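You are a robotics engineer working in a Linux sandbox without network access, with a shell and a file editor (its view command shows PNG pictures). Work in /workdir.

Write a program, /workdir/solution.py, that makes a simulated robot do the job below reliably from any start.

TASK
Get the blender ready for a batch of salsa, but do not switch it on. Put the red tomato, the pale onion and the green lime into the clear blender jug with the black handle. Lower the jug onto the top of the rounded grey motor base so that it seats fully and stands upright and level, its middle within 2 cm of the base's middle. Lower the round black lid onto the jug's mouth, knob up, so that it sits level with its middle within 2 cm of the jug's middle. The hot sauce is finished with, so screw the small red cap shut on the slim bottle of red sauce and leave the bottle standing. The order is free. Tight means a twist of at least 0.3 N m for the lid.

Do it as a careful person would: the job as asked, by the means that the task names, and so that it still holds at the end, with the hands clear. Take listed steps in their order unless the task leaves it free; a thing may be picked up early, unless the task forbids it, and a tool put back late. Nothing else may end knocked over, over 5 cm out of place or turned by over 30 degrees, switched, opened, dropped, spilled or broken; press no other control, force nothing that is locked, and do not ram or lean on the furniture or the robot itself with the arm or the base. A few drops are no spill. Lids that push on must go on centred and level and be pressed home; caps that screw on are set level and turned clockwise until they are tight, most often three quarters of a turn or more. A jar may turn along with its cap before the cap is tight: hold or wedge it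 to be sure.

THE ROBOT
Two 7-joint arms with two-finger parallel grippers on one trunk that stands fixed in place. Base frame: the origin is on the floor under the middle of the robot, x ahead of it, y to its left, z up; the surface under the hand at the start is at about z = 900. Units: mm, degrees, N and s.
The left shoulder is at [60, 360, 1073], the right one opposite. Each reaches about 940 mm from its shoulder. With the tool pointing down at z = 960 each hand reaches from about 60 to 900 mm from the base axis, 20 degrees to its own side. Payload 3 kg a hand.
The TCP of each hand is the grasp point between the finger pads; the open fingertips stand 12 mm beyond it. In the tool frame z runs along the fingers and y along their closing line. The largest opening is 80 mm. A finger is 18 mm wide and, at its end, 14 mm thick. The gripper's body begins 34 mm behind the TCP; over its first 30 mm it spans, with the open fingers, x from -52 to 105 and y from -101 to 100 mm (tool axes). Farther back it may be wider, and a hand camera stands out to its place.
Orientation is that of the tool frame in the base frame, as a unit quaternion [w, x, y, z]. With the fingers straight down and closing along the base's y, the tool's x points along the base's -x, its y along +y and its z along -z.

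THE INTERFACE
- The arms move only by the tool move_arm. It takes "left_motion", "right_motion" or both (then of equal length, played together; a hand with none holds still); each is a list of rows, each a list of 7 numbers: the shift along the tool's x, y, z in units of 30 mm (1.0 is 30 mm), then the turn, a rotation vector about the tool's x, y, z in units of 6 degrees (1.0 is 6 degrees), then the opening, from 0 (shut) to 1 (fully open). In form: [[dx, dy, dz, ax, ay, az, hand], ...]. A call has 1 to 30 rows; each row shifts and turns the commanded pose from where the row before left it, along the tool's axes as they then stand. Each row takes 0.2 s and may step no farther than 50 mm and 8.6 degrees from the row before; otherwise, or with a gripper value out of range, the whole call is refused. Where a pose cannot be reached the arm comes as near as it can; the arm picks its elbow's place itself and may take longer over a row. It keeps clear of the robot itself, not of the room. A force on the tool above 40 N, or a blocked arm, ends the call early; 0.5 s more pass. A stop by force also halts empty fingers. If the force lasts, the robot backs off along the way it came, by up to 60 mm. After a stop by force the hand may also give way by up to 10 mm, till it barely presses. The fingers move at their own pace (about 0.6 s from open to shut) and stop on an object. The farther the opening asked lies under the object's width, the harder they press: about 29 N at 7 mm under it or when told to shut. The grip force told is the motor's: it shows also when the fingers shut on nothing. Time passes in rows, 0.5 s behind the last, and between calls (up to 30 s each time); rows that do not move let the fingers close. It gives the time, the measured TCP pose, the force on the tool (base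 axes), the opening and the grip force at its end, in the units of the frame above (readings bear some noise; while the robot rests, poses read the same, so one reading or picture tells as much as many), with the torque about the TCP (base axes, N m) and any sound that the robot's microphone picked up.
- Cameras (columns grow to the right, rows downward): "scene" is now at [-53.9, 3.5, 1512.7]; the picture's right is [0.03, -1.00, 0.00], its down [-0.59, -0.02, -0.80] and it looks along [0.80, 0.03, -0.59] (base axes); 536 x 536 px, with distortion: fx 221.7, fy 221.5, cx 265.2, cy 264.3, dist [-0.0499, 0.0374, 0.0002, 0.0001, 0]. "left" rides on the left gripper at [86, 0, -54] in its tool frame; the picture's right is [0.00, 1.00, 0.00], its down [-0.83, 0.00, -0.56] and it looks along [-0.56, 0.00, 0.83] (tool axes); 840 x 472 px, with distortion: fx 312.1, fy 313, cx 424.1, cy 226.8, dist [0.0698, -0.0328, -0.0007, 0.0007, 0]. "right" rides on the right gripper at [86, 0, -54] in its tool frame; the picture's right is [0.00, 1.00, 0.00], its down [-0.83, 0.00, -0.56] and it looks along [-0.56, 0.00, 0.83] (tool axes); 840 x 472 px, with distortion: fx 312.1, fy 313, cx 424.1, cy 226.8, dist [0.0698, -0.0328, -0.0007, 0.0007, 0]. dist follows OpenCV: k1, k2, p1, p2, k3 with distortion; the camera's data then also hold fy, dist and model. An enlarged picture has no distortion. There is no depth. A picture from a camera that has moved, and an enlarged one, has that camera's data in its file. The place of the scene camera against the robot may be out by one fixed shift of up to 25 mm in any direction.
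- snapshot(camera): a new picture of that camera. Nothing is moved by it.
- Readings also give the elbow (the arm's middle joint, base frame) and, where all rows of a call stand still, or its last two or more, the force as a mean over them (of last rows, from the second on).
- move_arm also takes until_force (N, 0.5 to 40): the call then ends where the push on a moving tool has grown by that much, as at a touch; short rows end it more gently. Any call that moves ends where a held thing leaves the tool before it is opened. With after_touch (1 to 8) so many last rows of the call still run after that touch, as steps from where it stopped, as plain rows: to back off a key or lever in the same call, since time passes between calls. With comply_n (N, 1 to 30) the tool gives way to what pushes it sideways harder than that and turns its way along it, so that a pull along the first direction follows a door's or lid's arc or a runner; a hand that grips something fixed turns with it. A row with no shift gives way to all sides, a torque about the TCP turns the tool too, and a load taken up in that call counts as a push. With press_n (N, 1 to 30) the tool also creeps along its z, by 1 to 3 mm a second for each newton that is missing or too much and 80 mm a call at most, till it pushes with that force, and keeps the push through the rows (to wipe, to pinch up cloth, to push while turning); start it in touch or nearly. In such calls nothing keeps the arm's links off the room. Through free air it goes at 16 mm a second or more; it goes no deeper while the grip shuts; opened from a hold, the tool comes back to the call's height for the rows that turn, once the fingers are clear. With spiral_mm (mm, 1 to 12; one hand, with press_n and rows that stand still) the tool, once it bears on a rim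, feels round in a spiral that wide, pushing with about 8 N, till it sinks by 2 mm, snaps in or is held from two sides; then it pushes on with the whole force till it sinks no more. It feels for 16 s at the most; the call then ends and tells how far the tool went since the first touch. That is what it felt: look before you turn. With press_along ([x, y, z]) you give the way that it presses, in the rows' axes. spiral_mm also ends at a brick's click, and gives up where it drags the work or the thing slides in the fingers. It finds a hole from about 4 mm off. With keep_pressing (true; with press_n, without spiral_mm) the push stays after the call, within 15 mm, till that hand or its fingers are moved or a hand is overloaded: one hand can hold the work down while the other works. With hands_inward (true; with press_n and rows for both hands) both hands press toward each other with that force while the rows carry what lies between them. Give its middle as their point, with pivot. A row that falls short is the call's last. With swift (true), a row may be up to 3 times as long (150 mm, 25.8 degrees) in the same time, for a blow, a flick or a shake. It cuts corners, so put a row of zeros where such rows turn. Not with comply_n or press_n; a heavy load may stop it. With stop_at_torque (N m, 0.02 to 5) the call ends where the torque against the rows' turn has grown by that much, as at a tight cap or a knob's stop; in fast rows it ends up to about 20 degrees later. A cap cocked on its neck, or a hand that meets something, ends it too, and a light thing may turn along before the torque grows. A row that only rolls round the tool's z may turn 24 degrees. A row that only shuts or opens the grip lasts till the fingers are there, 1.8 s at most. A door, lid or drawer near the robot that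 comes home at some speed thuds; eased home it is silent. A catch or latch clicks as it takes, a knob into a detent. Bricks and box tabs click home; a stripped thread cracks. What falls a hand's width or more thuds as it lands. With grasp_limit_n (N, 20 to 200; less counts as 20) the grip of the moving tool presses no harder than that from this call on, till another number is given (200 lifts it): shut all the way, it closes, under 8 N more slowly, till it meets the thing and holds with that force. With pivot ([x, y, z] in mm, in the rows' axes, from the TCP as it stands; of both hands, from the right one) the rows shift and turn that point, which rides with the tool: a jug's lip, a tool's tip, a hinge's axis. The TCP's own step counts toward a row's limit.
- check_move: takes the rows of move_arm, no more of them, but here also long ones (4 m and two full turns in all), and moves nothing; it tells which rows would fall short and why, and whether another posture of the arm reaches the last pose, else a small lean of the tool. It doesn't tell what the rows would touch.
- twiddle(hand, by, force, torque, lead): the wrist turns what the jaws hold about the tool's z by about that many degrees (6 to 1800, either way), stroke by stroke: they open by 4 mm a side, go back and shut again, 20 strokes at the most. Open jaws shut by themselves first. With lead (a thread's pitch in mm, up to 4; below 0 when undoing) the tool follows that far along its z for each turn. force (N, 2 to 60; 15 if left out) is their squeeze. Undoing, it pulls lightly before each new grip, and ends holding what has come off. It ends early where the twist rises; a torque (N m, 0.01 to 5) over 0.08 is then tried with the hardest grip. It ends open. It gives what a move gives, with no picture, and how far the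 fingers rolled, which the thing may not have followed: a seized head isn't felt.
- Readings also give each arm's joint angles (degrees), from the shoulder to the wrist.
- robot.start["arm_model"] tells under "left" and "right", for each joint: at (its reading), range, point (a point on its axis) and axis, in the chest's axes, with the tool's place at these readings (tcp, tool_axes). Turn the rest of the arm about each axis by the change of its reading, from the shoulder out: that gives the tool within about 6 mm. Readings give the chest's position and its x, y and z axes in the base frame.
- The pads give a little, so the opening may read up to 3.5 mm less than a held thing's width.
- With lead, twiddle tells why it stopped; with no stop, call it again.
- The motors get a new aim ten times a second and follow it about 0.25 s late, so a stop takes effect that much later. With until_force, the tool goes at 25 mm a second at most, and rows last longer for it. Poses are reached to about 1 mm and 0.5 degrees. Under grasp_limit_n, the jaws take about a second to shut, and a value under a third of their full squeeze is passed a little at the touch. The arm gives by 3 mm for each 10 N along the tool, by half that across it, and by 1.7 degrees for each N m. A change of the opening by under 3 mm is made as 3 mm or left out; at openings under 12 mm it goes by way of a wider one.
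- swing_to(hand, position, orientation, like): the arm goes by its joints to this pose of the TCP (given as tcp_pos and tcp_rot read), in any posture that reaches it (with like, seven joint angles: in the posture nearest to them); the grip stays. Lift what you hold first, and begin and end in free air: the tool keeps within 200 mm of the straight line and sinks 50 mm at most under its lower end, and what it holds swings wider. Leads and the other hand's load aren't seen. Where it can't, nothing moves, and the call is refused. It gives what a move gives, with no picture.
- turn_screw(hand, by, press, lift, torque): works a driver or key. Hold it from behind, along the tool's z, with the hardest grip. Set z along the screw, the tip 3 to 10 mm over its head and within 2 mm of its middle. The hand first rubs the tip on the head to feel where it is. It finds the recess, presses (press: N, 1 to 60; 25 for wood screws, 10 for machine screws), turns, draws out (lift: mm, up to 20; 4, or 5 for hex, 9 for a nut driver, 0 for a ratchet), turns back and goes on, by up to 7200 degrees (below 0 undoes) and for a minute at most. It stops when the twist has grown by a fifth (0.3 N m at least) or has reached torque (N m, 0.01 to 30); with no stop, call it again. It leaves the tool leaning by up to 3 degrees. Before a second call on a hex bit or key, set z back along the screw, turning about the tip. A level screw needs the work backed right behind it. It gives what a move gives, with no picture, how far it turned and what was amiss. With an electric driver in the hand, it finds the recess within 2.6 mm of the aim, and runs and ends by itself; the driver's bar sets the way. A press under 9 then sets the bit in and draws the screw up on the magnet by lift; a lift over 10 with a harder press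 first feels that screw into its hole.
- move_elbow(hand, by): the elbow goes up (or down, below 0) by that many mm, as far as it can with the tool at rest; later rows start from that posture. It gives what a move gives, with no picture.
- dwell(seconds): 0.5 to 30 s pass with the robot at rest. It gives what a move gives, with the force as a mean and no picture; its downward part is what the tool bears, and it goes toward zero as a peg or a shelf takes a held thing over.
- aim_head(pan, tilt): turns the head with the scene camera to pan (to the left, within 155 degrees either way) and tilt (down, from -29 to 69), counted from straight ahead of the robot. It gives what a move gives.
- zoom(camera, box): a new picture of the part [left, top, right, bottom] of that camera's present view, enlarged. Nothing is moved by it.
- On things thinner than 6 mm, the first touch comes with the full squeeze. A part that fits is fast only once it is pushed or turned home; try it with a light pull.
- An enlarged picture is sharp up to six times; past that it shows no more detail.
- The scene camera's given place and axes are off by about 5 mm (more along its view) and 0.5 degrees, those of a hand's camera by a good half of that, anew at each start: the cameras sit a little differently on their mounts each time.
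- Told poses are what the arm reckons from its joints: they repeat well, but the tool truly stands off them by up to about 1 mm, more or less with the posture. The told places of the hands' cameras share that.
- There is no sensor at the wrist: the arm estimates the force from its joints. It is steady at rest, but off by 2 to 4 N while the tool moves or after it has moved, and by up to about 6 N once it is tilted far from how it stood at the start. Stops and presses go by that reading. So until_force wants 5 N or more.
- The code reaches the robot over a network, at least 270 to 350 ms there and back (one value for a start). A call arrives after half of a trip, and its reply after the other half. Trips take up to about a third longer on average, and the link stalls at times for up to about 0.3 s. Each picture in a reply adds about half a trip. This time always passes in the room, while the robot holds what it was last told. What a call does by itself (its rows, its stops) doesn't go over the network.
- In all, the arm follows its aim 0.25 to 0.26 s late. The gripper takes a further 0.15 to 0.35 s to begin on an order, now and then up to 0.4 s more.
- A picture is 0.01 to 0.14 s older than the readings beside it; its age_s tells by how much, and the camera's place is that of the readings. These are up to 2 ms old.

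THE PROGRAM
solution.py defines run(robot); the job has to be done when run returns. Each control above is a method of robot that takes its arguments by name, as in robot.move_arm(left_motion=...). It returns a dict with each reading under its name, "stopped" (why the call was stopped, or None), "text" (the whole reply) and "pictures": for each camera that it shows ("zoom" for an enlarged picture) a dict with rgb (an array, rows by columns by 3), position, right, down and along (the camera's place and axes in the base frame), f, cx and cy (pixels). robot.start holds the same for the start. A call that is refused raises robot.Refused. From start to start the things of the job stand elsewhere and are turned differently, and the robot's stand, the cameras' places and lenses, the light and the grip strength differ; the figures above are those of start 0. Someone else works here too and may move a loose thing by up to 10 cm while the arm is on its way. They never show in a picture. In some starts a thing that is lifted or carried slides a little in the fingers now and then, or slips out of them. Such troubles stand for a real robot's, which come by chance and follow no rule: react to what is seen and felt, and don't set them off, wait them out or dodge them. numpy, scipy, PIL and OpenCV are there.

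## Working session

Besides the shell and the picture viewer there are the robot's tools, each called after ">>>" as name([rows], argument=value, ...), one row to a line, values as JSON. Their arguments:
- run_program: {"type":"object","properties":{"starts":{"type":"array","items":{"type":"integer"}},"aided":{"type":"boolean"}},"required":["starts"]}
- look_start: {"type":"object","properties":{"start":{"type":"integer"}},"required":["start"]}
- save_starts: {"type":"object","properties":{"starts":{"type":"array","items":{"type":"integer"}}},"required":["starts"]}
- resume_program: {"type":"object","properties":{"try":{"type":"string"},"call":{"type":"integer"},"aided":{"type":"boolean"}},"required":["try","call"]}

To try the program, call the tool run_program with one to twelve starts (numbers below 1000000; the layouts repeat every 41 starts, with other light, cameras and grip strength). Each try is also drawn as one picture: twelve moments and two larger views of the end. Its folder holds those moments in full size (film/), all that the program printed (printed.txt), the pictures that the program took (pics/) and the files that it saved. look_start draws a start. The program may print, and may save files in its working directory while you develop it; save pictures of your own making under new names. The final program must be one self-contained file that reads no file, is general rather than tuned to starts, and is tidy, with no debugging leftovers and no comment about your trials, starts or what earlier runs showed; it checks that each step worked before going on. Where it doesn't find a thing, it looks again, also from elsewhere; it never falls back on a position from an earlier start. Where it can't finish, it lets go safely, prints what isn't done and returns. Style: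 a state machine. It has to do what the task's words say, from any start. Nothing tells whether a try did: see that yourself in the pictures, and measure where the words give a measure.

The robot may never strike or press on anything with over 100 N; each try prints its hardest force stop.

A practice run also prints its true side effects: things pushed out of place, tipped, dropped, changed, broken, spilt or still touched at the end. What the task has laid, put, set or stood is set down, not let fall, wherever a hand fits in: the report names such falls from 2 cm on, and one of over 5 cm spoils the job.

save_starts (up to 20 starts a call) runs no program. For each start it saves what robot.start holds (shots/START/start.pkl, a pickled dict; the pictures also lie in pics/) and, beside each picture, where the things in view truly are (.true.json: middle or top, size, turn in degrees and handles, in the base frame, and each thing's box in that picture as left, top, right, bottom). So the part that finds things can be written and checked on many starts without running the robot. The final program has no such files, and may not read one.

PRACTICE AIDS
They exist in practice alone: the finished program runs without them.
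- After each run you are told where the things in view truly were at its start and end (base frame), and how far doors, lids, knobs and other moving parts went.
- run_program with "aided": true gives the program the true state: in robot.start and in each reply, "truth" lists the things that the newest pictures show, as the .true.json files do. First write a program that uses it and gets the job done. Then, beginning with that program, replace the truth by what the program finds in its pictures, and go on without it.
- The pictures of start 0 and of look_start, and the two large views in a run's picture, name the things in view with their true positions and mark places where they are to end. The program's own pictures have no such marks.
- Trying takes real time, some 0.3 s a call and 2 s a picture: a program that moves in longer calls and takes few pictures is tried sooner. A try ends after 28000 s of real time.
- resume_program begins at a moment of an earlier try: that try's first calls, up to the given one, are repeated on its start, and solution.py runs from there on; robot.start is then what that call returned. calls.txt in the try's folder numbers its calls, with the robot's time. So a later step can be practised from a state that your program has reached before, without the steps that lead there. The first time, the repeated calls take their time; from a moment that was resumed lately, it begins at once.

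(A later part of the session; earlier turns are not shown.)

```bash
cd /workdir; ls; wc -l src/*.py dev/debug_tail.py; cat src/e_job.py
```

```text
__pycache__
dev
pics
runs
shots
solution.py
src
start0
v
   86 src/a_head.py
  290 src/b_vision.py
  197 src/c_model.py
  423 src/d_plan.py
  575 src/e_job.py
   70 dev/debug_tail.py
 1641 total


# ---------------------------------------------------------------- the robot

class Body:
    """The robot's controls, in poses and postures instead of rows."""

    def __init__(self, robot):
        self.robot, self.now = robot, dict(robot.start)
        self.asked = dict.fromkeys(HANDS, 80.0)
        self.shift, self.cast = {}, {}

    def call(self, control, **arguments):
        """Runs a control and tells why it stopped, if it did."""
        try:
            reply = getattr(self.robot, control)(**arguments)
        except self.robot.Refused as refusal:
            raise Refusal(f"{control} was refused: {refusal}") from None
        self.now.update(reply)
        return reply.get("stopped")

    def read(self, hand, reading):
        return np.array(self.now[f"{hand}_{reading}"], float)

    def pose(self, hand):
        return self.read(hand, "tcp_pos"), Rotation.from_quat(np.roll(self.read(hand, "tcp_rot"), -1)).as_matrix()

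    def posture(self, hand):
        return self.read(hand, "joint angles")

    def calibrate(self, hand):
        """Finds how the hand camera sits on its mount from the present picture, and gives that view."""
        picture = self.now["pictures"][hand]
        view = View(picture)
        shift, score = camera_shift(view, *self.pose(hand), self.read(hand, "opening"))
        self.shift[hand], self.cast[hand] = shift * (score > 0.45), view.cast
        return View(picture, self.shift[hand], self.cast[hand])

    def view(self, hand):
        self.call("snapshot", camera=hand)
        return View(self.now["pictures"][hand], self.shift[hand], self.cast[hand])

    def grip(self, hand, opening):
        """Drives the fingers to an opening; asks again if a thing that shifts between them ends the call."""
        self.asked[hand] = opening
        for _ in range(3):
            if not self.call("move_arm", **{hand + "_motion": [[0, 0, 0, 0, 0, 0, opening / 80]] * 2}):
                break

    def move(self, hand, pose, pace, touch=None, within=6):
        """A straight move, pace mm to a row. With touch (N), tells whether it ended at a touch."""
        at, rows = self.pose(hand), []
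        for place, axes in between(at, pose, min(steps(at, pose, pace, 5), 30)):
            rows.append([*((place - at[0]) @ at[1] / 30), *(np.degrees(rotvec(at[1].T @ axes)) / 6), self.asked[hand] / 80])
            at = place, axes
        options = {"until_force": touch} if touch else {}
        stopped = self.call("move_arm", **{hand + "_motion": np.round(rows, 4).tolist()}, **options)
        if stopped and touch and "as much as was asked" in stopped:
            return True
        if stopped:
            raise (Slip if "left the tool" in stopped else Trouble)(stopped)
        if steps(self.pose(hand), pose, within, within / 2) > 1:
            raise Trouble(f"the {hand} hand fell short of its pose")
        return False

    def swing(self, hand, arm, route, stage=45):
        """Goes by the joints through a list of postures, in stages of so many degrees."""
        for start, end in zip(route, route[1:]):
            stages = int(np.abs((end - start) * (1, 1, 1, 1, 0.7, 0.7, 0.3)).max() // stage) + 1
            for q in np.linspace(start, end, stages + 1)[1:]:
                place, axes = arm.pose(q[None])
                stopped = self.call("swing_to", hand=hand, position=place[0].tolist(), like=q.tolist(),
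                                    orientation=np.roll(Rotation.from_matrix(axes[0]).as_quat(), 1).tolist())
                if stopped or np.abs(self.posture(hand) - q).max() > 25:
                    raise Trouble(stopped or f"the {hand} arm took another posture")


# ---------------------------------------------------------------- the job

BLENDER_STEPS = {
    "jug": "the jug is not on the motor base", "onion": "the onion is not in the jug",
    "lime": "the lime is not in the jug", "tomato": "the tomato is not in the jug", "lid": "the lid is not on the jug",
}
SAUCE_STEPS = {
    "cap": "the cap is not on the bottle", "screw": "the cap is not screwed tight", "home": "the bottle is not back in its place",
}
WAITS_FOR = {"lid": ("jug",) + FRUITS, "home": ("cap", "screw")}
MOST_TRIES = 7

# For each thing: the least outline score to know it where it is expected, and to trust a find elsewhere.
SCORES = {"tomato": (0.3, 0.45), "lime": (0.3, 0.45), "onion": (0.25, 0.35), "lid": (0.28, 0.4),
          "jug": (0.25, 0.38), "base": (0.55, 0.68), "bottle": (0.15, 0.22), "cap": (0.28, 0.38)}

# For each thing: the opening asked to hold it, and the least and the most that the opening then reads.
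HOLDS = {"tomato": (64.2, 52, 69), "lime": (40, 41, 62), "onion": (64, 64.5, 78), "lid": (0, 42, 56),
         "cap": (0, 20, 31), "bottle": (0, 16, 50), "jug": (0, 1.2, 10)}

# Things that drop into a mouth: how deep, and how far apart to try when they land on its rim.
SEATS = {"lid": (LID_PLUG, 4.5), "cap": (11, 1.6)}


def rings_of_tries(count):
    """Offsets on a honeycomb of unit pitch, nearest first."""
    offsets = grid(span(3, 1), span(3, 1)) @ [(1, 0, 0), (0.5, 0.866, 0)]
    return offsets[np.lexsort((bearing(offsets), norm(offsets).round(2)))[:count]]


class Job:
    """The state machine. Each state is a method that returns the name of the next one."""

    def __init__(self, robot):
        self.body, self.world, self.tactics = Body(robot), World(), Tactics(robot.start)
        self.done, self.tries, self.lost = {"home"}, Counter(), set(SCORES)
        self.steps = self.plan = self.in_hand = self.home = None
        self.trail, self.backs, self.views = [], {}, []

    def run(self):
        state = "orient"
        while state != "end":
            try:
                state = getattr(self, state)()
            except Trouble as trouble:
                print(f"{state}: {trouble}")
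                self.tries["recover"] += 1
                state = "recover" if self.tries["recover"] < 40 else "give_up"

    # ---- states

    def orient(self):
        """Calibrates the hand cameras and finds the counter."""
        views = [self.body.calibrate(hand) for hand in HANDS]
        self.world.origin, self.world.turn, _ = find_room(views)
        self.tactics.aim_rest(np.array([620.0, 0, COUNTER]))
        for hand in HANDS:
            self.body.swing(hand, self.tactics.arms[hand], [self.body.posture(hand), self.tactics.rest[hand]])
        self.views = views + [self.body.view(hand) for hand in HANDS]
        self.world.origin, self.world.turn, _ = find_room(self.views)
        self.tactics.aim_rest(self.world.from_room(np.array([250, 300, COUNTER])))
        return "survey"

    def survey(self):
        """With both hands at rest, checks where the things are; looks from elsewhere for any that are lost."""
        self.rest_hands()
        views, self.views = self.views or [self.body.view(hand) for hand in HANDS], []
        self.find_things(views, SCORES)
        targets = [self.world.place[name] for name in self.lost if name in self.world.place]
        targets += list(self.world.from_room(np.array([(330, 90, 900), (330, 380, 900), (120, 430, 900), (120, 130, 900.0)])))
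        for target in targets:
            if self.lost:
                self.find_things(self.look_at(target), self.lost.copy())
        for name in self.lost:
            print(f"The {name} is nowhere to be seen.")
            self.world.place.pop(name, None)
        self.lost.clear()
        self.rest_hands()
        return "choose"

    def choose(self):
        """Plans the first open step that can be done now."""
        if self.steps is None:
            first = {"base", "bottle", "cap"} <= set(self.world.place) and self.tactics.sauce_goes_first(self.world)
            self.steps = [*SAUCE_STEPS, *BLENDER_STEPS] if first else [*BLENDER_STEPS, *SAUCE_STEPS]
        left = [step for step in self.steps if step not in self.done and self.tries[step] < MOST_TRIES]
        for step in left:
            if not set(WAITS_FOR.get(step, ())) & set(left):
                self.plan = self.plan_step(step) or self.plan_step(step)
                if self.plan:
                    self.tries[step] += 1
                    return "reach"
        if not left:
            return "report"
        self.tries[left[0]] += 3
        self.lost = set(SCORES) - set(self.world.place) - self.done
        return "survey"

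    def reach(self):
        """Brings the open fingers round the thing, looking at it on the way."""
        plan, hand = self.plan, self.plan.hand
        self.travel(hand, plan.q_before)
        self.approach(hand, plan, plan.name, 72 if plan.goal == "held" else GRIPS[plan.name][0])
        return "grasp"

    def grasp(self):
        plan, body = self.plan, self.body
        body.grip(plan.hand, HOLDS[plan.name][0])
        if plan.name == "tomato":
            self.feel_for_tomato()
        self.check_hold()
        if plan.goal == "held":
            return "screw"
        if plan.name == "bottle" and self.home is None:
            self.home = self.world.place["bottle"]
        self.in_hand, self.trail = (np.eye(3), -plan.offset @ plan.axes), [(plan.place, plan.axes)]
        return "carry"

    def carry(self):
        plan = self.plan
        for i, place in enumerate(plan.path):
            pose = place, plan.axes if i < 2 else plan.end_axes
            if i == 0 or steps(self.body.pose(plan.hand), self.corrected(pose), 2, 1) > 1:
                self.bring(pose, 8 if i == 0 else 20)
                self.trail.append(pose)
                self.steady(pose)
            if plan.goal == "base" and i in (0, 3):
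                self.check_base()
        return "seat" if plan.name in SEATS and plan.goal != "counter" else "lower"

    def lower(self):
        """Sets the thing down, or holds a fruit as deep in the jug's mouth as the hand fits."""
        plan = self.plan
        hover = plan.end + HOVER * UP, plan.end_axes
        if plan.goal == "jug":
            self.aim_at_mouth()
        elif self.steady(hover):
            self.steady(hover)
        beyond = 0 if plan.goal == "jug" else 5 if plan.name in FRUITS else 12
        for short in (6, 20):
            touched = self.bring((plan.end - beyond * UP, plan.end_axes), 3.5, 10 if plan.name == "jug" else 7)
            if plan.name == "jug" and not touched:
                raise Trouble("nothing bears the jug")
            if self.above_end() < short:
                return "release"
        raise Trouble(f"the {plan.name} met something on the way down")

    def seat(self):
        """Lowers the lid or the cap into its mouth; where it lands on the rim, tries a little beside."""
        plan = self.plan
        depth, pitch = SEATS[plan.name]
        if plan.name == "cap":
            self.aim_at_neck()
        for offset in pitch * rings_of_tries(19):
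            above = plan.end + offset + 5 * UP, plan.end_axes
            self.bring(above, 8)
            if not self.bring((plan.end + offset - (depth + 10) * UP, plan.end_axes), 2.5, 6):
                self.lost.add(plan.goal)
                raise Trouble(f"nothing bears the {plan.name}")
            if self.above_end() < -0.6 * depth:
                plan["foot"] = plan.foot + offset
                return "release"
            self.bring(above, 8)
        raise Trouble(f"the {plan.name} did not find its seat")

    def release(self):
        """Lets go, draws back and sees whether the thing stands as it should."""
        plan, world = self.plan, self.world
        self.let_go()
        if plan.name in FRUITS and plan.goal == "jug":
            self.seek_in_jug([self.body.view(plan.hand)], plan.name)
            if plan.name not in self.done:
                raise Trouble(f"the {plan.name} is not seen in the jug")
            return "survey"
        self.sight(plan.hand, plan.name, 26 if plan.name == "jug" else 20)
        if plan.name == "bottle":
            self.done = self.done | {"home"} if norm(world.place["bottle"] - self.home) < 35 else self.done - {"home"}
        elif plan.goal != "counter":
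            if norm(flat(world.place[plan.name] - world.place[plan.goal])) > 11:
                raise Trouble(f"the {plan.name} is off the middle of the {plan.goal}")
            self.done.add(plan.name)
            if plan.name == "cap":
                del world.place["cap"]
        return "survey"

    def screw(self):
        """With the bottle held, the other hand turns the cap till it is tight."""
        hand, body = OTHER[self.plan.hand], self.body
        self.travel(hand, self.plan.turn.q_before)
        self.approach(hand, self.plan.turn, "bottle", 50)
        body.grip(hand, 0)
        if not 24 < body.read(hand, "opening") < 30:
            self.done.discard("cap")
            self.lost.add("cap")
            raise Trouble("the cap is not on the bottle")
        rolled, stopped = 0, None
        while rolled < 1400 and not stopped:
            stopped = body.call("twiddle", hand=hand, by=540, force=20, torque=0.45, lead=3.5)
            rolled += abs(body.now.get("fingers rolled", 540))
        body.asked[hand] = 50
        if "twist" not in (stopped or ""):
            raise Trouble(f"the cap did not come tight ({stopped})")
        self.back_off(hand)
        self.sight(hand, "bottle", 10)
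        self.done.add("screw")
        self.travel(hand, self.tactics.rest[hand])
        self.back_off(self.plan.hand)
        return "survey"

    def recover(self):
        """Puts back what is still held, the way it came, and frees both hands."""
        if self.in_hand is not None:
            while self.trail and self.holding():
                place, axes = self.trail.pop()
                if self.trail:
                    self.bring((place, axes), 20)
                else:
                    self.bring((place - 5 * UP, axes), 3.5, 8)
            self.let_go()
        for hand in reversed(list(self.backs)):
            self.back_off(hand)
            self.travel(hand, self.tactics.rest[hand])
        return "survey"

    def give_up(self):
        for hand in HANDS:
            try:
                self.body.grip(hand, 80)
            except Trouble as trouble:
                print(trouble)
        return "report"

    def report(self):
        missing = [text for step, text in {**BLENDER_STEPS, **SAUCE_STEPS}.items() if step not in self.done]
        print("Not done: " + "; ".join(missing) + "." if missing else "The blender is ready and the sauce is shut.")
        return "end"

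    # ---- looking

    def find_things(self, views, names):
        """Brings the beliefs about the named things up to date, as far as the views show them."""
        world = self.world
        for name in SCORES:
            stowed = name in self.done and name not in world.place
            covered = name == "base" and self.on_base()
            if name in names and not stowed and not covered and not (name in world.place and self.confirm(views, name)):
                if name in self.lost or name not in world.place:
                    self.search_for(views, name, None)
                    if name in FRUITS and name in self.lost:
                        self.seek_in_jug(views, name)
                elif name not in self.done:
                    self.search_for(views, name, world.place[name])
            hull = RED_HULLS.get(name)
            for view in views if hull is not None else ():
                if name in world.place:
                    view.drain(world.place[name] + hull)
                elif name in self.done and "jug" in world.place:
                    view.drain(world.place["jug"] + turned((55, 20), (66, JUG_HEIGHT)))

    def confirm(self, views, name):
        """Whether a thing is seen about where it is believed to be. A belief from close by beats a far view."""
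        world = self.world
        known, lost = world.place[name], name in self.lost
        place, yaw, score = max((refine([view], name, known, world.yaw[name], 10) for view in views), key=lambda fit: fit[2])
        if score < SCORES[name][lost]:
            return False
        if lost:
            world.place[name], world.yaw[name] = place, yaw
            self.lost.discard(name)
        return True

    def on_base(self):
        """Whether the jug stands on the base, and so hides the hub by which the base is known."""
        carried = self.in_hand is not None and self.plan.name == "jug"
        return not carried and self.world.place.get("jug", 0 * UP)[2] > COUNTER + 50

    def search_for(self, views, name, near):
        """Searches the free part of the counter, or only that around a place."""
        world = self.world
        tiles = world.from_room(grid(np.arange(40, 640, 80), np.arange(40, 720, 80), [COUNTER]))
        others = [(world.place[other], radius_of(other) + radius_of(name) - 22)
                  for other in world.place if other != name and other not in self.lost]

        def allowed(places):
            free = world.on_counter(places, 10) & (near is None or norm(flat(places - near)) < 125)
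            for place, distance in others:
                free &= norm(flat(places - place)) > distance
            return free

        place, yaw, score = search(views, name, tiles if near is None else tiles[norm(flat(tiles - near)) < 180], allowed)
        if score > SCORES[name][1] and (near is None or norm(place - near) > 15):
            world.place[name], world.yaw[name] = place, yaw
            self.lost.discard(name)
            self.done.discard(name)

    def seek_in_jug(self, views, name):
        """Counts a fruit as done if it shows inside the jug."""
        world = self.world
        if "jug" in world.place and max(fruit_in_jug(view, name, world.place["jug"]) for view in views) > 0.35:
            world.place.pop(name, None)
            self.lost.discard(name)
            self.done.add(name)

    def look_at(self, target):
        """A view of a place on the counter from nearly above it, by the hand that gets there more easily."""
        toward = unit(flat(-target))
        eyes = np.array([flat(target) + back * toward + z * UP for back in (30, 120, 220) for z in (1330, 1420)])
        self.rest_hands()
        options = [(hand, self.tactics.planner(self.world, hand).viewpoint(target, eyes, self.tactics.rest[hand]))
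                   for hand in HANDS]
        hand, pose = min(options, key=lambda option: cost_of(option[1]))
        if pose is not None:
            self.travel(hand, pose.q)
        return [self.body.view(hand)]

    def sight(self, hand, name, reach):
        """Measures a thing from close by; gives how far that is from where it was believed to be."""
        world, view = self.world, self.body.view(hand)
        known, yaw = world.place[name], world.yaw[name]
        if name == "jug":
            place, score = standing_jug(view, known, reach, not self.done.isdisjoint(FRUITS))
        else:
            bottle = "bottle side" if view.origin[2] < known[2] + 150 else "cap on" if "cap" in self.done else "bottle"
            place, yaw, score = refine([view], {"bottle": bottle, "cap": "cap top"}.get(name, name), known, yaw, reach)
        if score < SCORES[name][0] or norm(place - known) > reach:
            self.lost.add(name)
            raise Trouble(f"the {name} is not where it was expected")
        world.place[name], world.yaw[name] = place, yaw
        self.lost.discard(name)
        return place - known

    def check_base(self):
        known = self.world.place["base"]
        self.find_things([self.body.view(OTHER[self.plan.hand])], ["base"])
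        if norm(self.world.place["base"] - known) > 0:
            raise Trouble("the motor base has moved")

    def aim_at_mouth(self):
        """With a fruit over the jug, makes sure that the jug is there: by its rim, or else by the idle hand's view."""
        plan, known = self.plan, self.world.place["jug"]
        place, score = standing_jug(self.body.view(plan.hand), known, 7, True)
        if score > 0.2:
            self.world.place["jug"] = (known + place) / 2
            self.aim(self.world.place["jug"])
        elif not self.confirm([self.body.view(OTHER[plan.hand])], "jug"):
            self.lost.add("jug")
            raise Trouble("the jug is not where it was expected")

    def aim_at_neck(self):
        plan, world = self.plan, self.world
        place, _, score = refine([self.body.view(plan.hand)], "neck", world.place["bottle"], 0, 7)
        if score < 0.25:
            self.lost.add("bottle")
            raise Trouble("the bottle is not where it was expected")
        world.place["bottle"] = place
        self.aim(place)

    def aim(self, middle):
        """Shifts the end of the plan sideways, so that the held thing comes over this middle."""
        shift = flat(middle - self.plan.foot)
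        self.plan.update(end=self.plan.end + shift, foot=self.plan.foot + shift)

    # ---- handling

    def plan_step(self, step):
        world, tactics = self.world, self.tactics
        needs = {"jug": ("jug", "base"), "cap": ("cap", "bottle"), "screw": ("bottle",), "home": ("bottle",)}
        if not all(name in world.place for name in needs.get(step, (step, "jug"))):
            return None
        if step == "home":
            return tactics.back_to(world, "bottle", self.home)
        if step == "screw":
            return tactics.screwing(world, 3) if "cap" in self.done else None
        if step in FRUITS:
            return tactics.into_jug(world, step)
        return {"jug": tactics.onto_base, "lid": tactics.onto_jug, "cap": tactics.onto_bottle}[step](world)

    def travel(self, hand, q):
        """Moves an arm through free air to a posture; where that fails, by a closer way and in shorter stages."""
        planner = self.tactics.planner(self.world, hand, self.body.posture(OTHER[hand]))
        for margin, stage in (25, 45), (25, 25), (20, 20), (16, 15), (12, 15), (8, 10):
            route = planner.free_path(self.body.posture(hand), q, self.tactics.rest[hand], margin)
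            if route is not None:
                with contextlib.suppress(Refusal):
                    return self.body.swing(hand, planner.arm, route, stage)
        raise Trouble(f"no free way for the {hand} arm")

    def rest_hands(self):
        for hand, q in self.tactics.rest.items():
            if np.abs(self.body.posture(hand) - q).max() > 12:
                self.travel(hand, q)
            if self.body.asked[hand] < 80:
                self.body.grip(hand, 80)

    def approach(self, hand, plan, name, opening):
        """Goes in along the fingers, in stages, and aims anew at each by what the hand's camera sees."""
        planned, way = plan.place, norm(plan.place - plan.before)
        self.body.grip(hand, opening)
        for distance in (way / 3, 0):
            self.sight(hand, name, 14)
            plan["place"] = self.world.place[name] + plan.offset
            if norm(plan.place - planned) > 14:
                raise Trouble(f"the {name} has moved")
            self.backs[hand] = opening, way - distance
            if self.body.move(hand, (plan.place - distance * plan.axes[:, 2], plan.axes), 5, touch=9):
                if norm(self.body.pose(hand)[0] - plan.place) > 4:
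                    raise Trouble(f"the hand met something on its way to the {name}")
        if norm(self.sight(hand, name, 12)) > 7:
            raise Trouble(f"the {name} has moved")
        if "path" in plan:
            plan.path[0] = plan.place + LIFT * UP

    def back_off(self, hand):
        """Opens the fingers and draws them back along themselves."""
        opening, distance = self.backs.pop(hand)
        self.body.grip(hand, opening)
        place, axes = self.body.pose(hand)
        self.body.move(hand, (place - distance * axes[:, 2], axes), 10, within=25)

    def feel_for_tomato(self):
        """Shuts a little farther each time till the tomato is just held: asked for more, the jaws would crush it."""
        hand, body = self.plan.hand, self.body
        for opening in np.arange(body.asked[hand] - 0.8, 57, -0.8):
            if body.read(hand, "grip_force") < 1.8:
                body.grip(hand, opening + 4)
                body.grip(hand, opening)

    def let_go(self):
        """Opens the hand and draws it clear. The thing is taken to be where it was left, till it has been seen."""
        plan, world = self.plan, self.world
        place = self.body.pose(plan.hand)[0]
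        at_start, at_end = norm(place - plan.place), norm(place - plan.end)
        if at_end < min(at_start, 80):
            sunk = SEATS[plan.name][0] if plan.name in SEATS and plan.goal != "counter" else 0
            world.place[plan.name], world.yaw[plan.name] = plan.foot - sunk * UP, world.yaw[plan.name] + plan.turn
        self.lost.add(plan.name)
        self.in_hand, self.backs[plan.hand] = None, (GRIPS[plan.name][0], 60 if min(at_start, at_end) < 100 else 0)
        self.back_off(plan.hand)

    def holding(self):
        hand, (_, least, most) = self.plan.hand, HOLDS[self.plan.name]
        return least < self.body.read(hand, "opening") < most and self.body.read(hand, "grip_force") > 0.6

    def check_hold(self):
        if not self.holding():
            raise Trouble(f"the {self.plan.name} is not in the hand")

    def corrected(self, pose):
        """The pose that puts the held thing where this planned pose would, given how it now sits in the fingers."""
        (place, axes), (tilt, foot) = pose, self.in_hand
        return place + axes @ (-self.plan.offset @ self.plan.axes - tilt @ foot), axes @ tilt

    def above_end(self):
        """How much higher the held thing is than the plan would have it at its end."""
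        return self.body.pose(self.plan.hand)[0][2] - self.corrected((self.plan.end, self.plan.end_axes))[0][2]

    def bring(self, pose, pace, touch=None):
        """Moves the held thing to a planned pose, going on after a slide in the fingers; tells of a touch."""
        hand = self.plan.hand
        for _ in range(6):
            try:
                touched = self.body.move(hand, self.corrected(pose), pace, touch)
            except Slip:
                self.body.grip(hand, self.body.asked[hand])
                self.check_hold()
                self.see_hold()
            else:
                self.check_hold()
                return touched
        raise Trouble(f"the {self.plan.name} keeps slipping")

    def see_hold(self):
        """Sees how the jug, the lid or the cap now hangs in the fingers."""
        plan = self.plan
        place, axes = self.body.pose(plan.hand)
        if plan.name == "jug":
            offset = spin(UP, bearing(axes[:, 1]) - bearing(plan.axes[:, 1])) @ plan.offset
            foot, axis, score = hanging_jug(self.body.view(plan.hand), place - flat(offset), offset[2])
            tilt = Rotation.align_vectors([UP @ plan.axes], [axis @ axes])[0]
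            if score > 0.35 and np.degrees(tilt.magnitude()) < 30:
                self.in_hand = tilt.as_matrix(), (foot - place) @ axes
        elif plan.name in SEATS:
            foot = place + axes @ self.in_hand[1]
            drop, score = slide_in_fingers(self.body.view(plan.hand), plan.name, foot)
            if score > 0.45 and drop > 4.5:
                self.in_hand = np.eye(3), (foot - drop * UP - place) @ axes

    def steady(self, pose):
        """Makes up for any sag or slide of the held thing at a planned pose; tells whether there was one."""
        self.see_hold()
        askew = steps(self.body.pose(self.plan.hand), self.corrected(pose), 3.5, 1.5) > 1
        if askew:
            self.bring(pose, 8)
        return askew


def run(robot):
    Job(robot).run()
```

```bash
cd /workdir; cat src/a_head.py src/b_vision.py
```

```text
"""Gets a blender ready for salsa and shuts the hot sauce. Units: mm, degrees, N."""
import contextlib
import copy
import itertools
from collections import Counter

import cv2
import numpy as np
from scipy.sparse.csgraph import dijkstra
from scipy.spatial.transform import Rotation

HANDS = ("left", "right")
OTHER = {"left": "right", "right": "left"}
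FRUITS = ("onion", "lime", "tomato")
COUNTER = 900.0
UP = np.array([0.0, 0.0, 1.0])


class Trouble(Exception):
    """A step did not go as meant; the state machine looks again and retries."""


class Refusal(Trouble):
    """The robot refused a call, and nothing moved."""


class Slip(Trouble):
    """A held thing shifted in the fingers or left them."""


# ---------------------------------------------------------------- geometry

def spin(axis, degrees):
    """Rotation matrices about one axis, for any array of angles."""
    x, y, z = axis
    k = np.array([[0, -z, y], [z, 0, -x], [-y, x, 0]], float)
    t = np.radians(np.asarray(degrees, float))[..., None, None]
    return np.eye(3) + np.sin(t) * k + (1 - np.cos(t)) * (k @ k)


def tool_axes(yaw, pitch=0.0, roll=0.0):
    """Fingers down, tipped by pitch towards the heading yaw, then rolled about themselves.

    With roll 0 the hand camera is on the low side, with roll 180 on the high side."""
    return spin(UP, yaw) @ spin((0, -1, 0), pitch) @ np.diag([-1.0, 1, -1]) @ spin(UP, roll)


def heading(degrees):
    t = np.radians(np.asarray(degrees, float))
    return np.stack([np.cos(t), np.sin(t), 0 * t], -1)


def bearing(v):
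    return np.degrees(np.arctan2(v[..., 1], v[..., 0]))


def wrap(degrees):
    return (degrees + 180) % 360 - 180


def norm(v):
    return np.linalg.norm(v, axis=-1)


def unit(v):
    return v / (norm(v)[..., None] + 1e-9)


def flat(v):
    return np.asarray(v, float) * (1, 1, 0)


def apply(rot, v):
    return (rot @ np.asarray(v, float)[..., None])[..., 0]


def rotvec(rot):
    return Rotation.from_matrix(rot).as_rotvec()


def grid(*axes):
    return np.stack(np.meshgrid(*axes, indexing="ij"), -1).reshape(-1, len(axes)).astype(float)


def span(reach, step):
    return np.arange(-round(reach / step), round(reach / step) + 1) * step


# ---------------------------------------------------------------- vision

class View:
    """A picture, its camera, and colour maps on which outlines are scored."""

    def __init__(self, picture, shift=(0, 0, 0), cast=None):
        self.axes = np.array([picture["right"], picture["down"], picture["along"]], float)
        self.origin = np.array(picture["position"], float) + np.array(shift, float) @ self.axes
        self.f = np.array([picture["f"], picture.get("fy", picture["f"])], float)
        self.centre = np.array([picture["cx"], picture["cy"]], float)
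        self.dist = picture.get("dist")
        self.log = np.log(picture["rgb"].astype(np.float32) + 12)
        self.size = np.array(self.log.shape[1::-1])
        self.cast = self._colour_cast() if cast is None else cast
        self._maps = {}

    def _colour_cast(self):
        pixels = self.log[::4, ::4].reshape(-1, 3)
        chroma = pixels - pixels.mean(1, keepdims=True)
        return np.median(chroma[np.argsort(norm(chroma))[:len(chroma) // 2]], 0)

    def project(self, points):
        """Pixels of points; those behind the camera or far aside land off the picture."""
        local = (np.asarray(points) - self.origin) @ self.axes.T
        depth = np.maximum(local[..., 2], 1e-3)
        x, y = np.clip(local[..., 0] / depth, -1.7, 1.7), np.clip(local[..., 1] / depth, -1.7, 1.7)
        if self.dist is not None:
            k1, k2, p1, p2, _ = self.dist
            r2 = np.minimum(x * x + y * y, 2.9)
            k = 1 + k1 * r2 + k2 * r2 * r2
            x, y = (x * k + 2 * p1 * x * y + p2 * (r2 + 2 * x * x),
                    y * k + p1 * (r2 + 2 * y * y) + 2 * p2 * x * y)
        return np.stack([x, y], -1) * self.f + self.centre

    def shows(self, points, margin=2):
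        pixels = self.project(points)
        return ((pixels > margin) & (pixels < self.size - 1 - margin)).all(-1)

    def pixel_size(self, point):
        return max((np.asarray(point) - self.origin) @ self.axes[2], 30) / self.f[0]

    def map(self, colour, blur):
        """How much of a colour each pixel has, scaled so that a good edge is a step of one."""
        key = colour, round(np.log(max(blur, 0.7)) * 3)
        if key not in self._maps:
            r, g, b = cv2.split((self.log - self.cast).astype(np.float32))
            red, yellow, light = r - g, (r + g) / 2 - b, (r + g + b) / 3
            if colour == "red":
                image = np.clip(red - 0.5 * np.maximum(g - b - 0.1, 0), 0, 1.1) / 0.35
            elif colour == "green":
                image = np.clip(g - b - 2 * np.maximum(red, 0), 0, 1.2) / 0.4
            elif colour == "pale":
                image = np.maximum(yellow - 2 * np.maximum(yellow - 0.55, 0)
                                   - 2 * np.maximum(red - 0.25, 0) - 2 * np.maximum(-red, 0), -0.05) / 0.13
            elif colour == "tint":
                image = ((g + b) / 2 - r) / 0.008
            else:
                image = light / {"dark": -0.25, "light": 0.25}[colour]
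            self._maps[key] = cv2.GaussianBlur(image, (0, 0), np.exp(key[1] / 3))
        return self._maps[key]

    def sample(self, image, points):
        """The image at an N x M array of points; NaN where they are off the picture."""
        pixels = self.project(points).astype(np.float32)
        return cv2.remap(image, pixels[..., 0], pixels[..., 1], cv2.INTER_LINEAR,
                         borderMode=cv2.BORDER_CONSTANT, borderValue=float("nan"))

    def contrast(self, colour, points, outward, shifts, width):
        """For each shift of an outline: how well its inside stands out (-1 to 1), and the share in view."""
        size = self.pixel_size(points.mean(0) + shifts.mean(0))
        width = max(width, 1.3 * size)
        image = self.map(colour, 0.45 * width / size)
        moved = points + shifts[:, None]
        step = self.sample(image, moved - width * outward) - self.sample(image, moved + width * outward)
        return np.nan_to_num(0.75 * np.tanh(step) + 0.25 * np.tanh(step / 4)).mean(1), np.isfinite(step).mean(1)

    def alignment(self, curves, blur):
        """For closed curves (N x M points): how well edges of either sign run along each, and its share in view."""
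        if ("edges", blur) not in self._maps:
            gy, gx = np.gradient(cv2.GaussianBlur(self.log.mean(2), (0, 0), 1))
            doubled = np.dstack([gy * gy - gx * gx, -2 * gx * gy]) / (gx * gx + gy * gy + 1.6e-5)[..., None]
            self._maps["edges", blur] = cv2.GaussianBlur(doubled, (0, 0), blur)
        pixels = self.project(curves)
        x, y = np.moveaxis(unit(np.roll(pixels, -1, 1) - np.roll(pixels, 1, 1)), -1, 0)
        edges = self.sample(self._maps["edges", blur], curves)
        along = edges[..., 0] * (x * x - y * y) + edges[..., 1] * 2 * x * y
        return np.nan_to_num(along).mean(1), np.isfinite(along).mean(1)

    def drain(self, hull):
        """Takes the colour out of the silhouette of a known thing, so that it passes for no other."""
        if self.shows(hull.mean(0), -60):
            mask = cv2.fillConvexPoly(np.zeros(self.log.shape[:2], np.uint8),
                                      cv2.convexHull(self.project(hull).round().astype(np.int32)), 1) > 0
            self.log[mask] = self.log[mask].mean(1, keepdims=True) + self.cast
            self._maps = {}

    def outline(self, hull, count):
        """Evenly spaced points on the silhouette of a convex cloud, and their outward directions."""
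        look = unit(hull.mean(0) - self.origin)
        across = unit(np.cross(look, (0.01, 0.02, 1)))
        plane = np.array([across, np.cross(look, across)])
        rays = hull - self.origin
        image = (rays @ plane.T) / np.maximum(rays @ look, 1)[:, None]
        ring = cv2.convexHull((image * 1000).astype(np.float32), returnPoints=False).ravel()
        ring = np.append(ring, ring[0])
        length = np.append(0, np.cumsum(norm(np.diff(image[ring], axis=0))))
        at = np.linspace(0, length[-1], count, endpoint=False)
        points = np.stack([np.interp(at, length, column) for column in hull[ring].T], -1)
        outward = unit(np.cross(np.roll(points, -1, 0) - np.roll(points, 1, 0), points - self.origin))
        return points, outward * np.sign((outward * (points - points.mean(0))).sum())


def turned(*rings):
    """Points on a body of revolution, from (radius, height) pairs."""
    circle = heading(np.arange(0, 360, 7.5))
    return np.vstack([circle * r + UP * h for r, h in rings])


def egg(a, b, c, height, boxy=1.0):
    t = np.radians(np.linspace(-85, 85, 15))
    rings = zip(np.cos(t) ** boxy, np.sign(t) * np.abs(np.sin(t)) ** boxy)
    return turned(*rings) * (a, b, c) + UP * height


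def rod(a, b, radius):
    ball = egg(radius, radius, radius, 0)[::5]
    return np.vstack([ball + a, ball + b])


# Each thing as convex parts about its foot, x along its yaw: (colour, weight, points).
SHAPES = {
    "tomato": [("red", 1, egg(32.5, 32.5, 24.5, 25, 0.85))],
    "onion": [("pale", 1, egg(36.5, 36.5, 32, 32))],
    "lime": [("green", 1, egg(28.5, 24, 23, 23))],
    "lid": [("dark", 1, turned((61, 0), (73, 12), (73, 23), (25, 38)))],
    "jug": [("dark", 0.65, turned((51, 0), (51, 25))),
            ("dark", 0.35, rod((108, 0, 95), (108, 0, 170), 8.5))],
    "base": [("dark", 1, turned((15, 150)))],
    "bottle": [("red", 0.5, turned((21, 4), (21, 90))), ("red", 0.5, turned((13.6, 163), (13.6, 167.5)))],
    "bottle side": [("red", 1, turned((21.8, 4), (21.8, 90)))],
    "neck": [("red", 1, turned((13.6, 163), (13.6, 167.5)))],
    "cap": [("red", 1, turned((13.3, 0), (13.3, 16), (12, 18)))],
    "cap top": [("red", 1, turned((13.3, 0), (13.3, 16), (12, 18)))],
    "cap on": [("red", 1, turned((13.6, 163), (13.3, 186.5), (12, 188.5)))],
}
# Circles that show as thin edges on the clear jug, as (radius, height): its rim; the blade's hub and the collar.
JUG_RIM, JUG_BOTTOM = (69.5, 205), [(28.5, 28), (51, 31)]
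RED_HULLS = {"tomato": egg(36, 36, 28, 25), "bottle": turned((26, 0), (26, 120), (17, 170))}


def match(views, name, place, yaw, shifts, width, count=40, parts=2):
    """Score of a shape at place + each shift, as a mean over the views that show it."""
    total, weight = np.zeros(len(shifts)), np.zeros(len(shifts))
    for view in views:
        for colour, share, cloud in SHAPES[name][:parts]:
            hull = place + cloud @ spin(UP, yaw).T
            if view.shows(hull.mean(0) + shifts[::max(1, len(shifts) // 9)], -60).any():
                points, outward = view.outline(hull, count)
                used = points[:, 2] > place[2] + (3 if name == "cap top" else -3)
                score, seen = view.contrast(colour, points[used], outward[used], shifts, width)
                total += share * score
                weight += share * seen
    return total / np.maximum(weight, max(0.7, 0.6 * len(views)))


def refine(views, name, place, yaw, reach):
    """Best place and yaw of a thing within reach of a guess, and the score there."""
    step, score, first = max(reach / 6, 1.5), 0.0, True
    while reach > 0.6:
        if name in ("jug", "lime"):
            half = (180 if name == "jug" else 90) if first else 8
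            yaws = yaw + span(half, 6 if first else 2)
            scores = [match(views, name, place, y, np.zeros((1, 3)), max(step, 3))[0] for y in yaws]
            yaw = yaws[np.argmax(scores)]
        shifts = grid(span(reach, step), span(reach, step), [0])
        scores = match(views, name, place, yaw, shifts, np.clip(step, 1.2, 5), 64)
        place, score = place + shifts[scores.argmax()], scores.max()
        reach, step, first = min(1.5 * step, 0.6 * reach), step / 3, False
    return place, wrap(yaw), score


def slide_in_fingers(view, name, foot):
    """How far a held thing hangs lower than believed, and the score there."""
    drops = np.arange(-3, 18, 0.5)
    scores = match([view], name, foot, 0, -drops[:, None] * UP, 2, 64)
    return drops[scores.argmax()], scores.max()


def search(views, name, tiles, allowed):
    """Best match of a thing over square tiles of 80 mm, among the allowed places."""
    shifts = grid(span(40, 5), span(40, 5), [0])
    found = []
    for tile in tiles:
        scores = np.where(allowed(tile + shifts), match(views, name, tile, 0, shifts, 5, 24, 1), -1)
        found.append((scores.max(), tile + shifts[scores.argmax()]))
    found.sort(key=lambda item: -item[0])
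    fits = [refine(views, name, place, 0.0, 9) for score, place in found[:6] if score > 0]
    return max(fits, key=lambda fit: fit[2], default=(None, 0.0, 0.0))


def circle_match(view, circles, feet, ups, blur):
    """Score of some of the jug's circles, at each of many feet and directions of its axis."""
    tilts = Rotation.from_rotvec(np.cross(UP, ups)).as_matrix()
    total, seen = np.sum([view.alignment(feet[:, None] + turned(c) @ tilts.swapaxes(1, 2), blur) for c in circles], 0)
    return total / np.maximum(seen, 0.55 * len(circles))


def standing_jug(view, foot, reach, filled):
    """Best foot of the upright jug near a guess, and the score there, from close by."""
    for reach, step, blur in (reach, 1, 2), (1.2, 0.3, 1):
        shifts = grid(span(reach, step), span(reach, step), [0])
        tint, seen = view.contrast("tint", foot + turned(JUG_RIM), turned((1, 0)), shifts, 1.8)
        edges = circle_match(view, [JUG_RIM] if filled else [JUG_RIM, *JUG_BOTTOM], foot + shifts, UP[None], blur)
        scores = edges + (0.5 if filled else 0.2) * (tint / np.maximum(seen, 0.55) - edges)
        foot = foot + shifts[scores.argmax()]
    return foot, scores.max()


def hanging_jug(view, middle, drop):
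    """Foot and axis of the jug in the fingers, and the score. As taken, it hung from middle down by drop."""
    def fit(circles, feet, middles, blur):
        scores = circle_match(view, circles, feet, unit(middles - feet), blur)
        return feet[scores.argmax()], np.broadcast_to(middles, feet.shape)[scores.argmax()], scores.max()

    foot = fit(JUG_BOTTOM, middle - drop * UP + grid(span(54, 2), span(54, 2), (-2, -14)), middle, 2)[0]
    ray = foot + JUG_BOTTOM[0][1] * UP - view.origin
    tries = grid(span(4, 2), span(4, 2), middle[2] - drop - foot[2] + np.arange(-32, 8, 0.7))
    foot, middle, _ = fit([JUG_RIM, *JUG_BOTTOM], foot + tries[:, 2:] * ray / ray[2], middle + flat(tries), 2)
    foot, middle, score = fit([JUG_RIM, *JUG_BOTTOM], foot + grid(*[span(2, 0.5)] * 3), middle, 1)
    return foot, unit(middle - foot), score


def fruit_in_jug(view, name, foot):
    """Score of the best place for a fruit inside the jug."""
    shifts = grid(span(48, 4), span(48, 4), [0])
    return max(match([view], name, foot + height * UP, 0, shifts[norm(shifts) < 48], 4).max() for height in (30, 55, 80, 105))


def camera_shift(view, tcp, axes, opening):
    """How far a hand camera truly sits from its told place, from the edges of the finger pads."""
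    points, outward = [], []
    for side, t in itertools.product((-1, 1), np.linspace(0.1, 0.85, 10)):
        y = side * (opening / 2 + 9.25)
        points += [(9.2, y, -4.4 + 15 * t), (9.2 - 17 * t, y, -4.4)]
        outward += [(0, side, 0)] * 2
    points, outward = tcp + np.array(points) @ axes.T, np.array(outward) @ axes.T
    best = np.zeros(3)
    for reach, step, width in (9, 1, 1.0), (1.5, 0.3, 0.6), (0.4, 0.1, 0.5):
        shifts = best + grid(*[span(reach, step)] * 3) * (1, 1, 2)
        moved = points - (shifts @ view.axes)[:, None]
        image = view.map("light", 1.8 * width)
        steps = view.sample(image, moved + width * outward) - view.sample(image, moved - width * outward)
        scores = np.nan_to_num(np.tanh(steps / 4)).mean(1)
        best = shifts[scores.argmax()]
    return best, scores.max()


# Edges of the furniture in the room's frame: two ends, and the way to the darker side. The frame's origin
# is under the front right corner of the work counter, x towards the wall and y to the left.
ROOM_EDGES = (((0, 10, 900), (0, 590, 900), (-1, 0, 0)), ((0, -84, 900), (0, -400, 900), (-1, 0, 0)),
              ((10, 0, 900), (550, 0, 900), (0, -1, 0)), ((10, -74, 900), (550, -74, 900), (0, 1, 0)),
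              ((115, 606, 1186), (400, 606, 1186), (0, -1, 0)), ((108, 620, 1186), (108, 900, 1186), (-1, 0, 0)))


def find_room(views):
    """The room frame's origin and yaw, and the score, from the straight edges of the furniture."""
    plan = grid(np.arange(100, 1100, 3), np.arange(-800, 800, 3), [COUNTER]).reshape(334, -1, 3)
    votes = np.zeros(90)
    for view in views:
        gx, gy = np.gradient(cv2.GaussianBlur(view.sample(view.map("light", 1), plan), (0, 0), 1.5))
        good = np.isfinite(gx + gy)
        angles = np.round(np.degrees(np.arctan2(gy[good], gx[good]))).astype(int) % 90
        votes += np.bincount(angles, np.clip(np.hypot(gx, gy)[good] - 0.05, 0, 0.3), 90)
    square = np.argmax(votes + np.roll(votes, 1) + np.roll(votes, -1))
    points = np.vstack([np.linspace(a, b, 14) for a, b, _ in ROOM_EDGES])
    darker = np.repeat([edge[2] for edge in ROOM_EDGES], 14, 0)

    def fit(yaw, shifts, width):
        rot = spin(UP, yaw).T
        scores = sum(v.contrast("light", points @ rot, darker @ rot, shifts, width)[0] for v in views)
        return scores.max() / len(views), yaw, shifts[scores.argmax()]

    wide = grid(np.arange(50, 750, 10), np.arange(-700, 700, 10), [0])
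    best = max((fit(yaw, wide, 10) for yaw in (square - 90, square)), key=lambda item: item[0])
    for reach, step, turn in (15, 3, 0.6), (4, 1, 0.2):
        shifts = best[2] + grid(span(reach, step), span(reach, step), [0])
        best = max((fit(best[1] + d, shifts, 4) for d in span(5 * turn, turn)), key=lambda item: item[0])
    return best[2], best[1], best[0]
```

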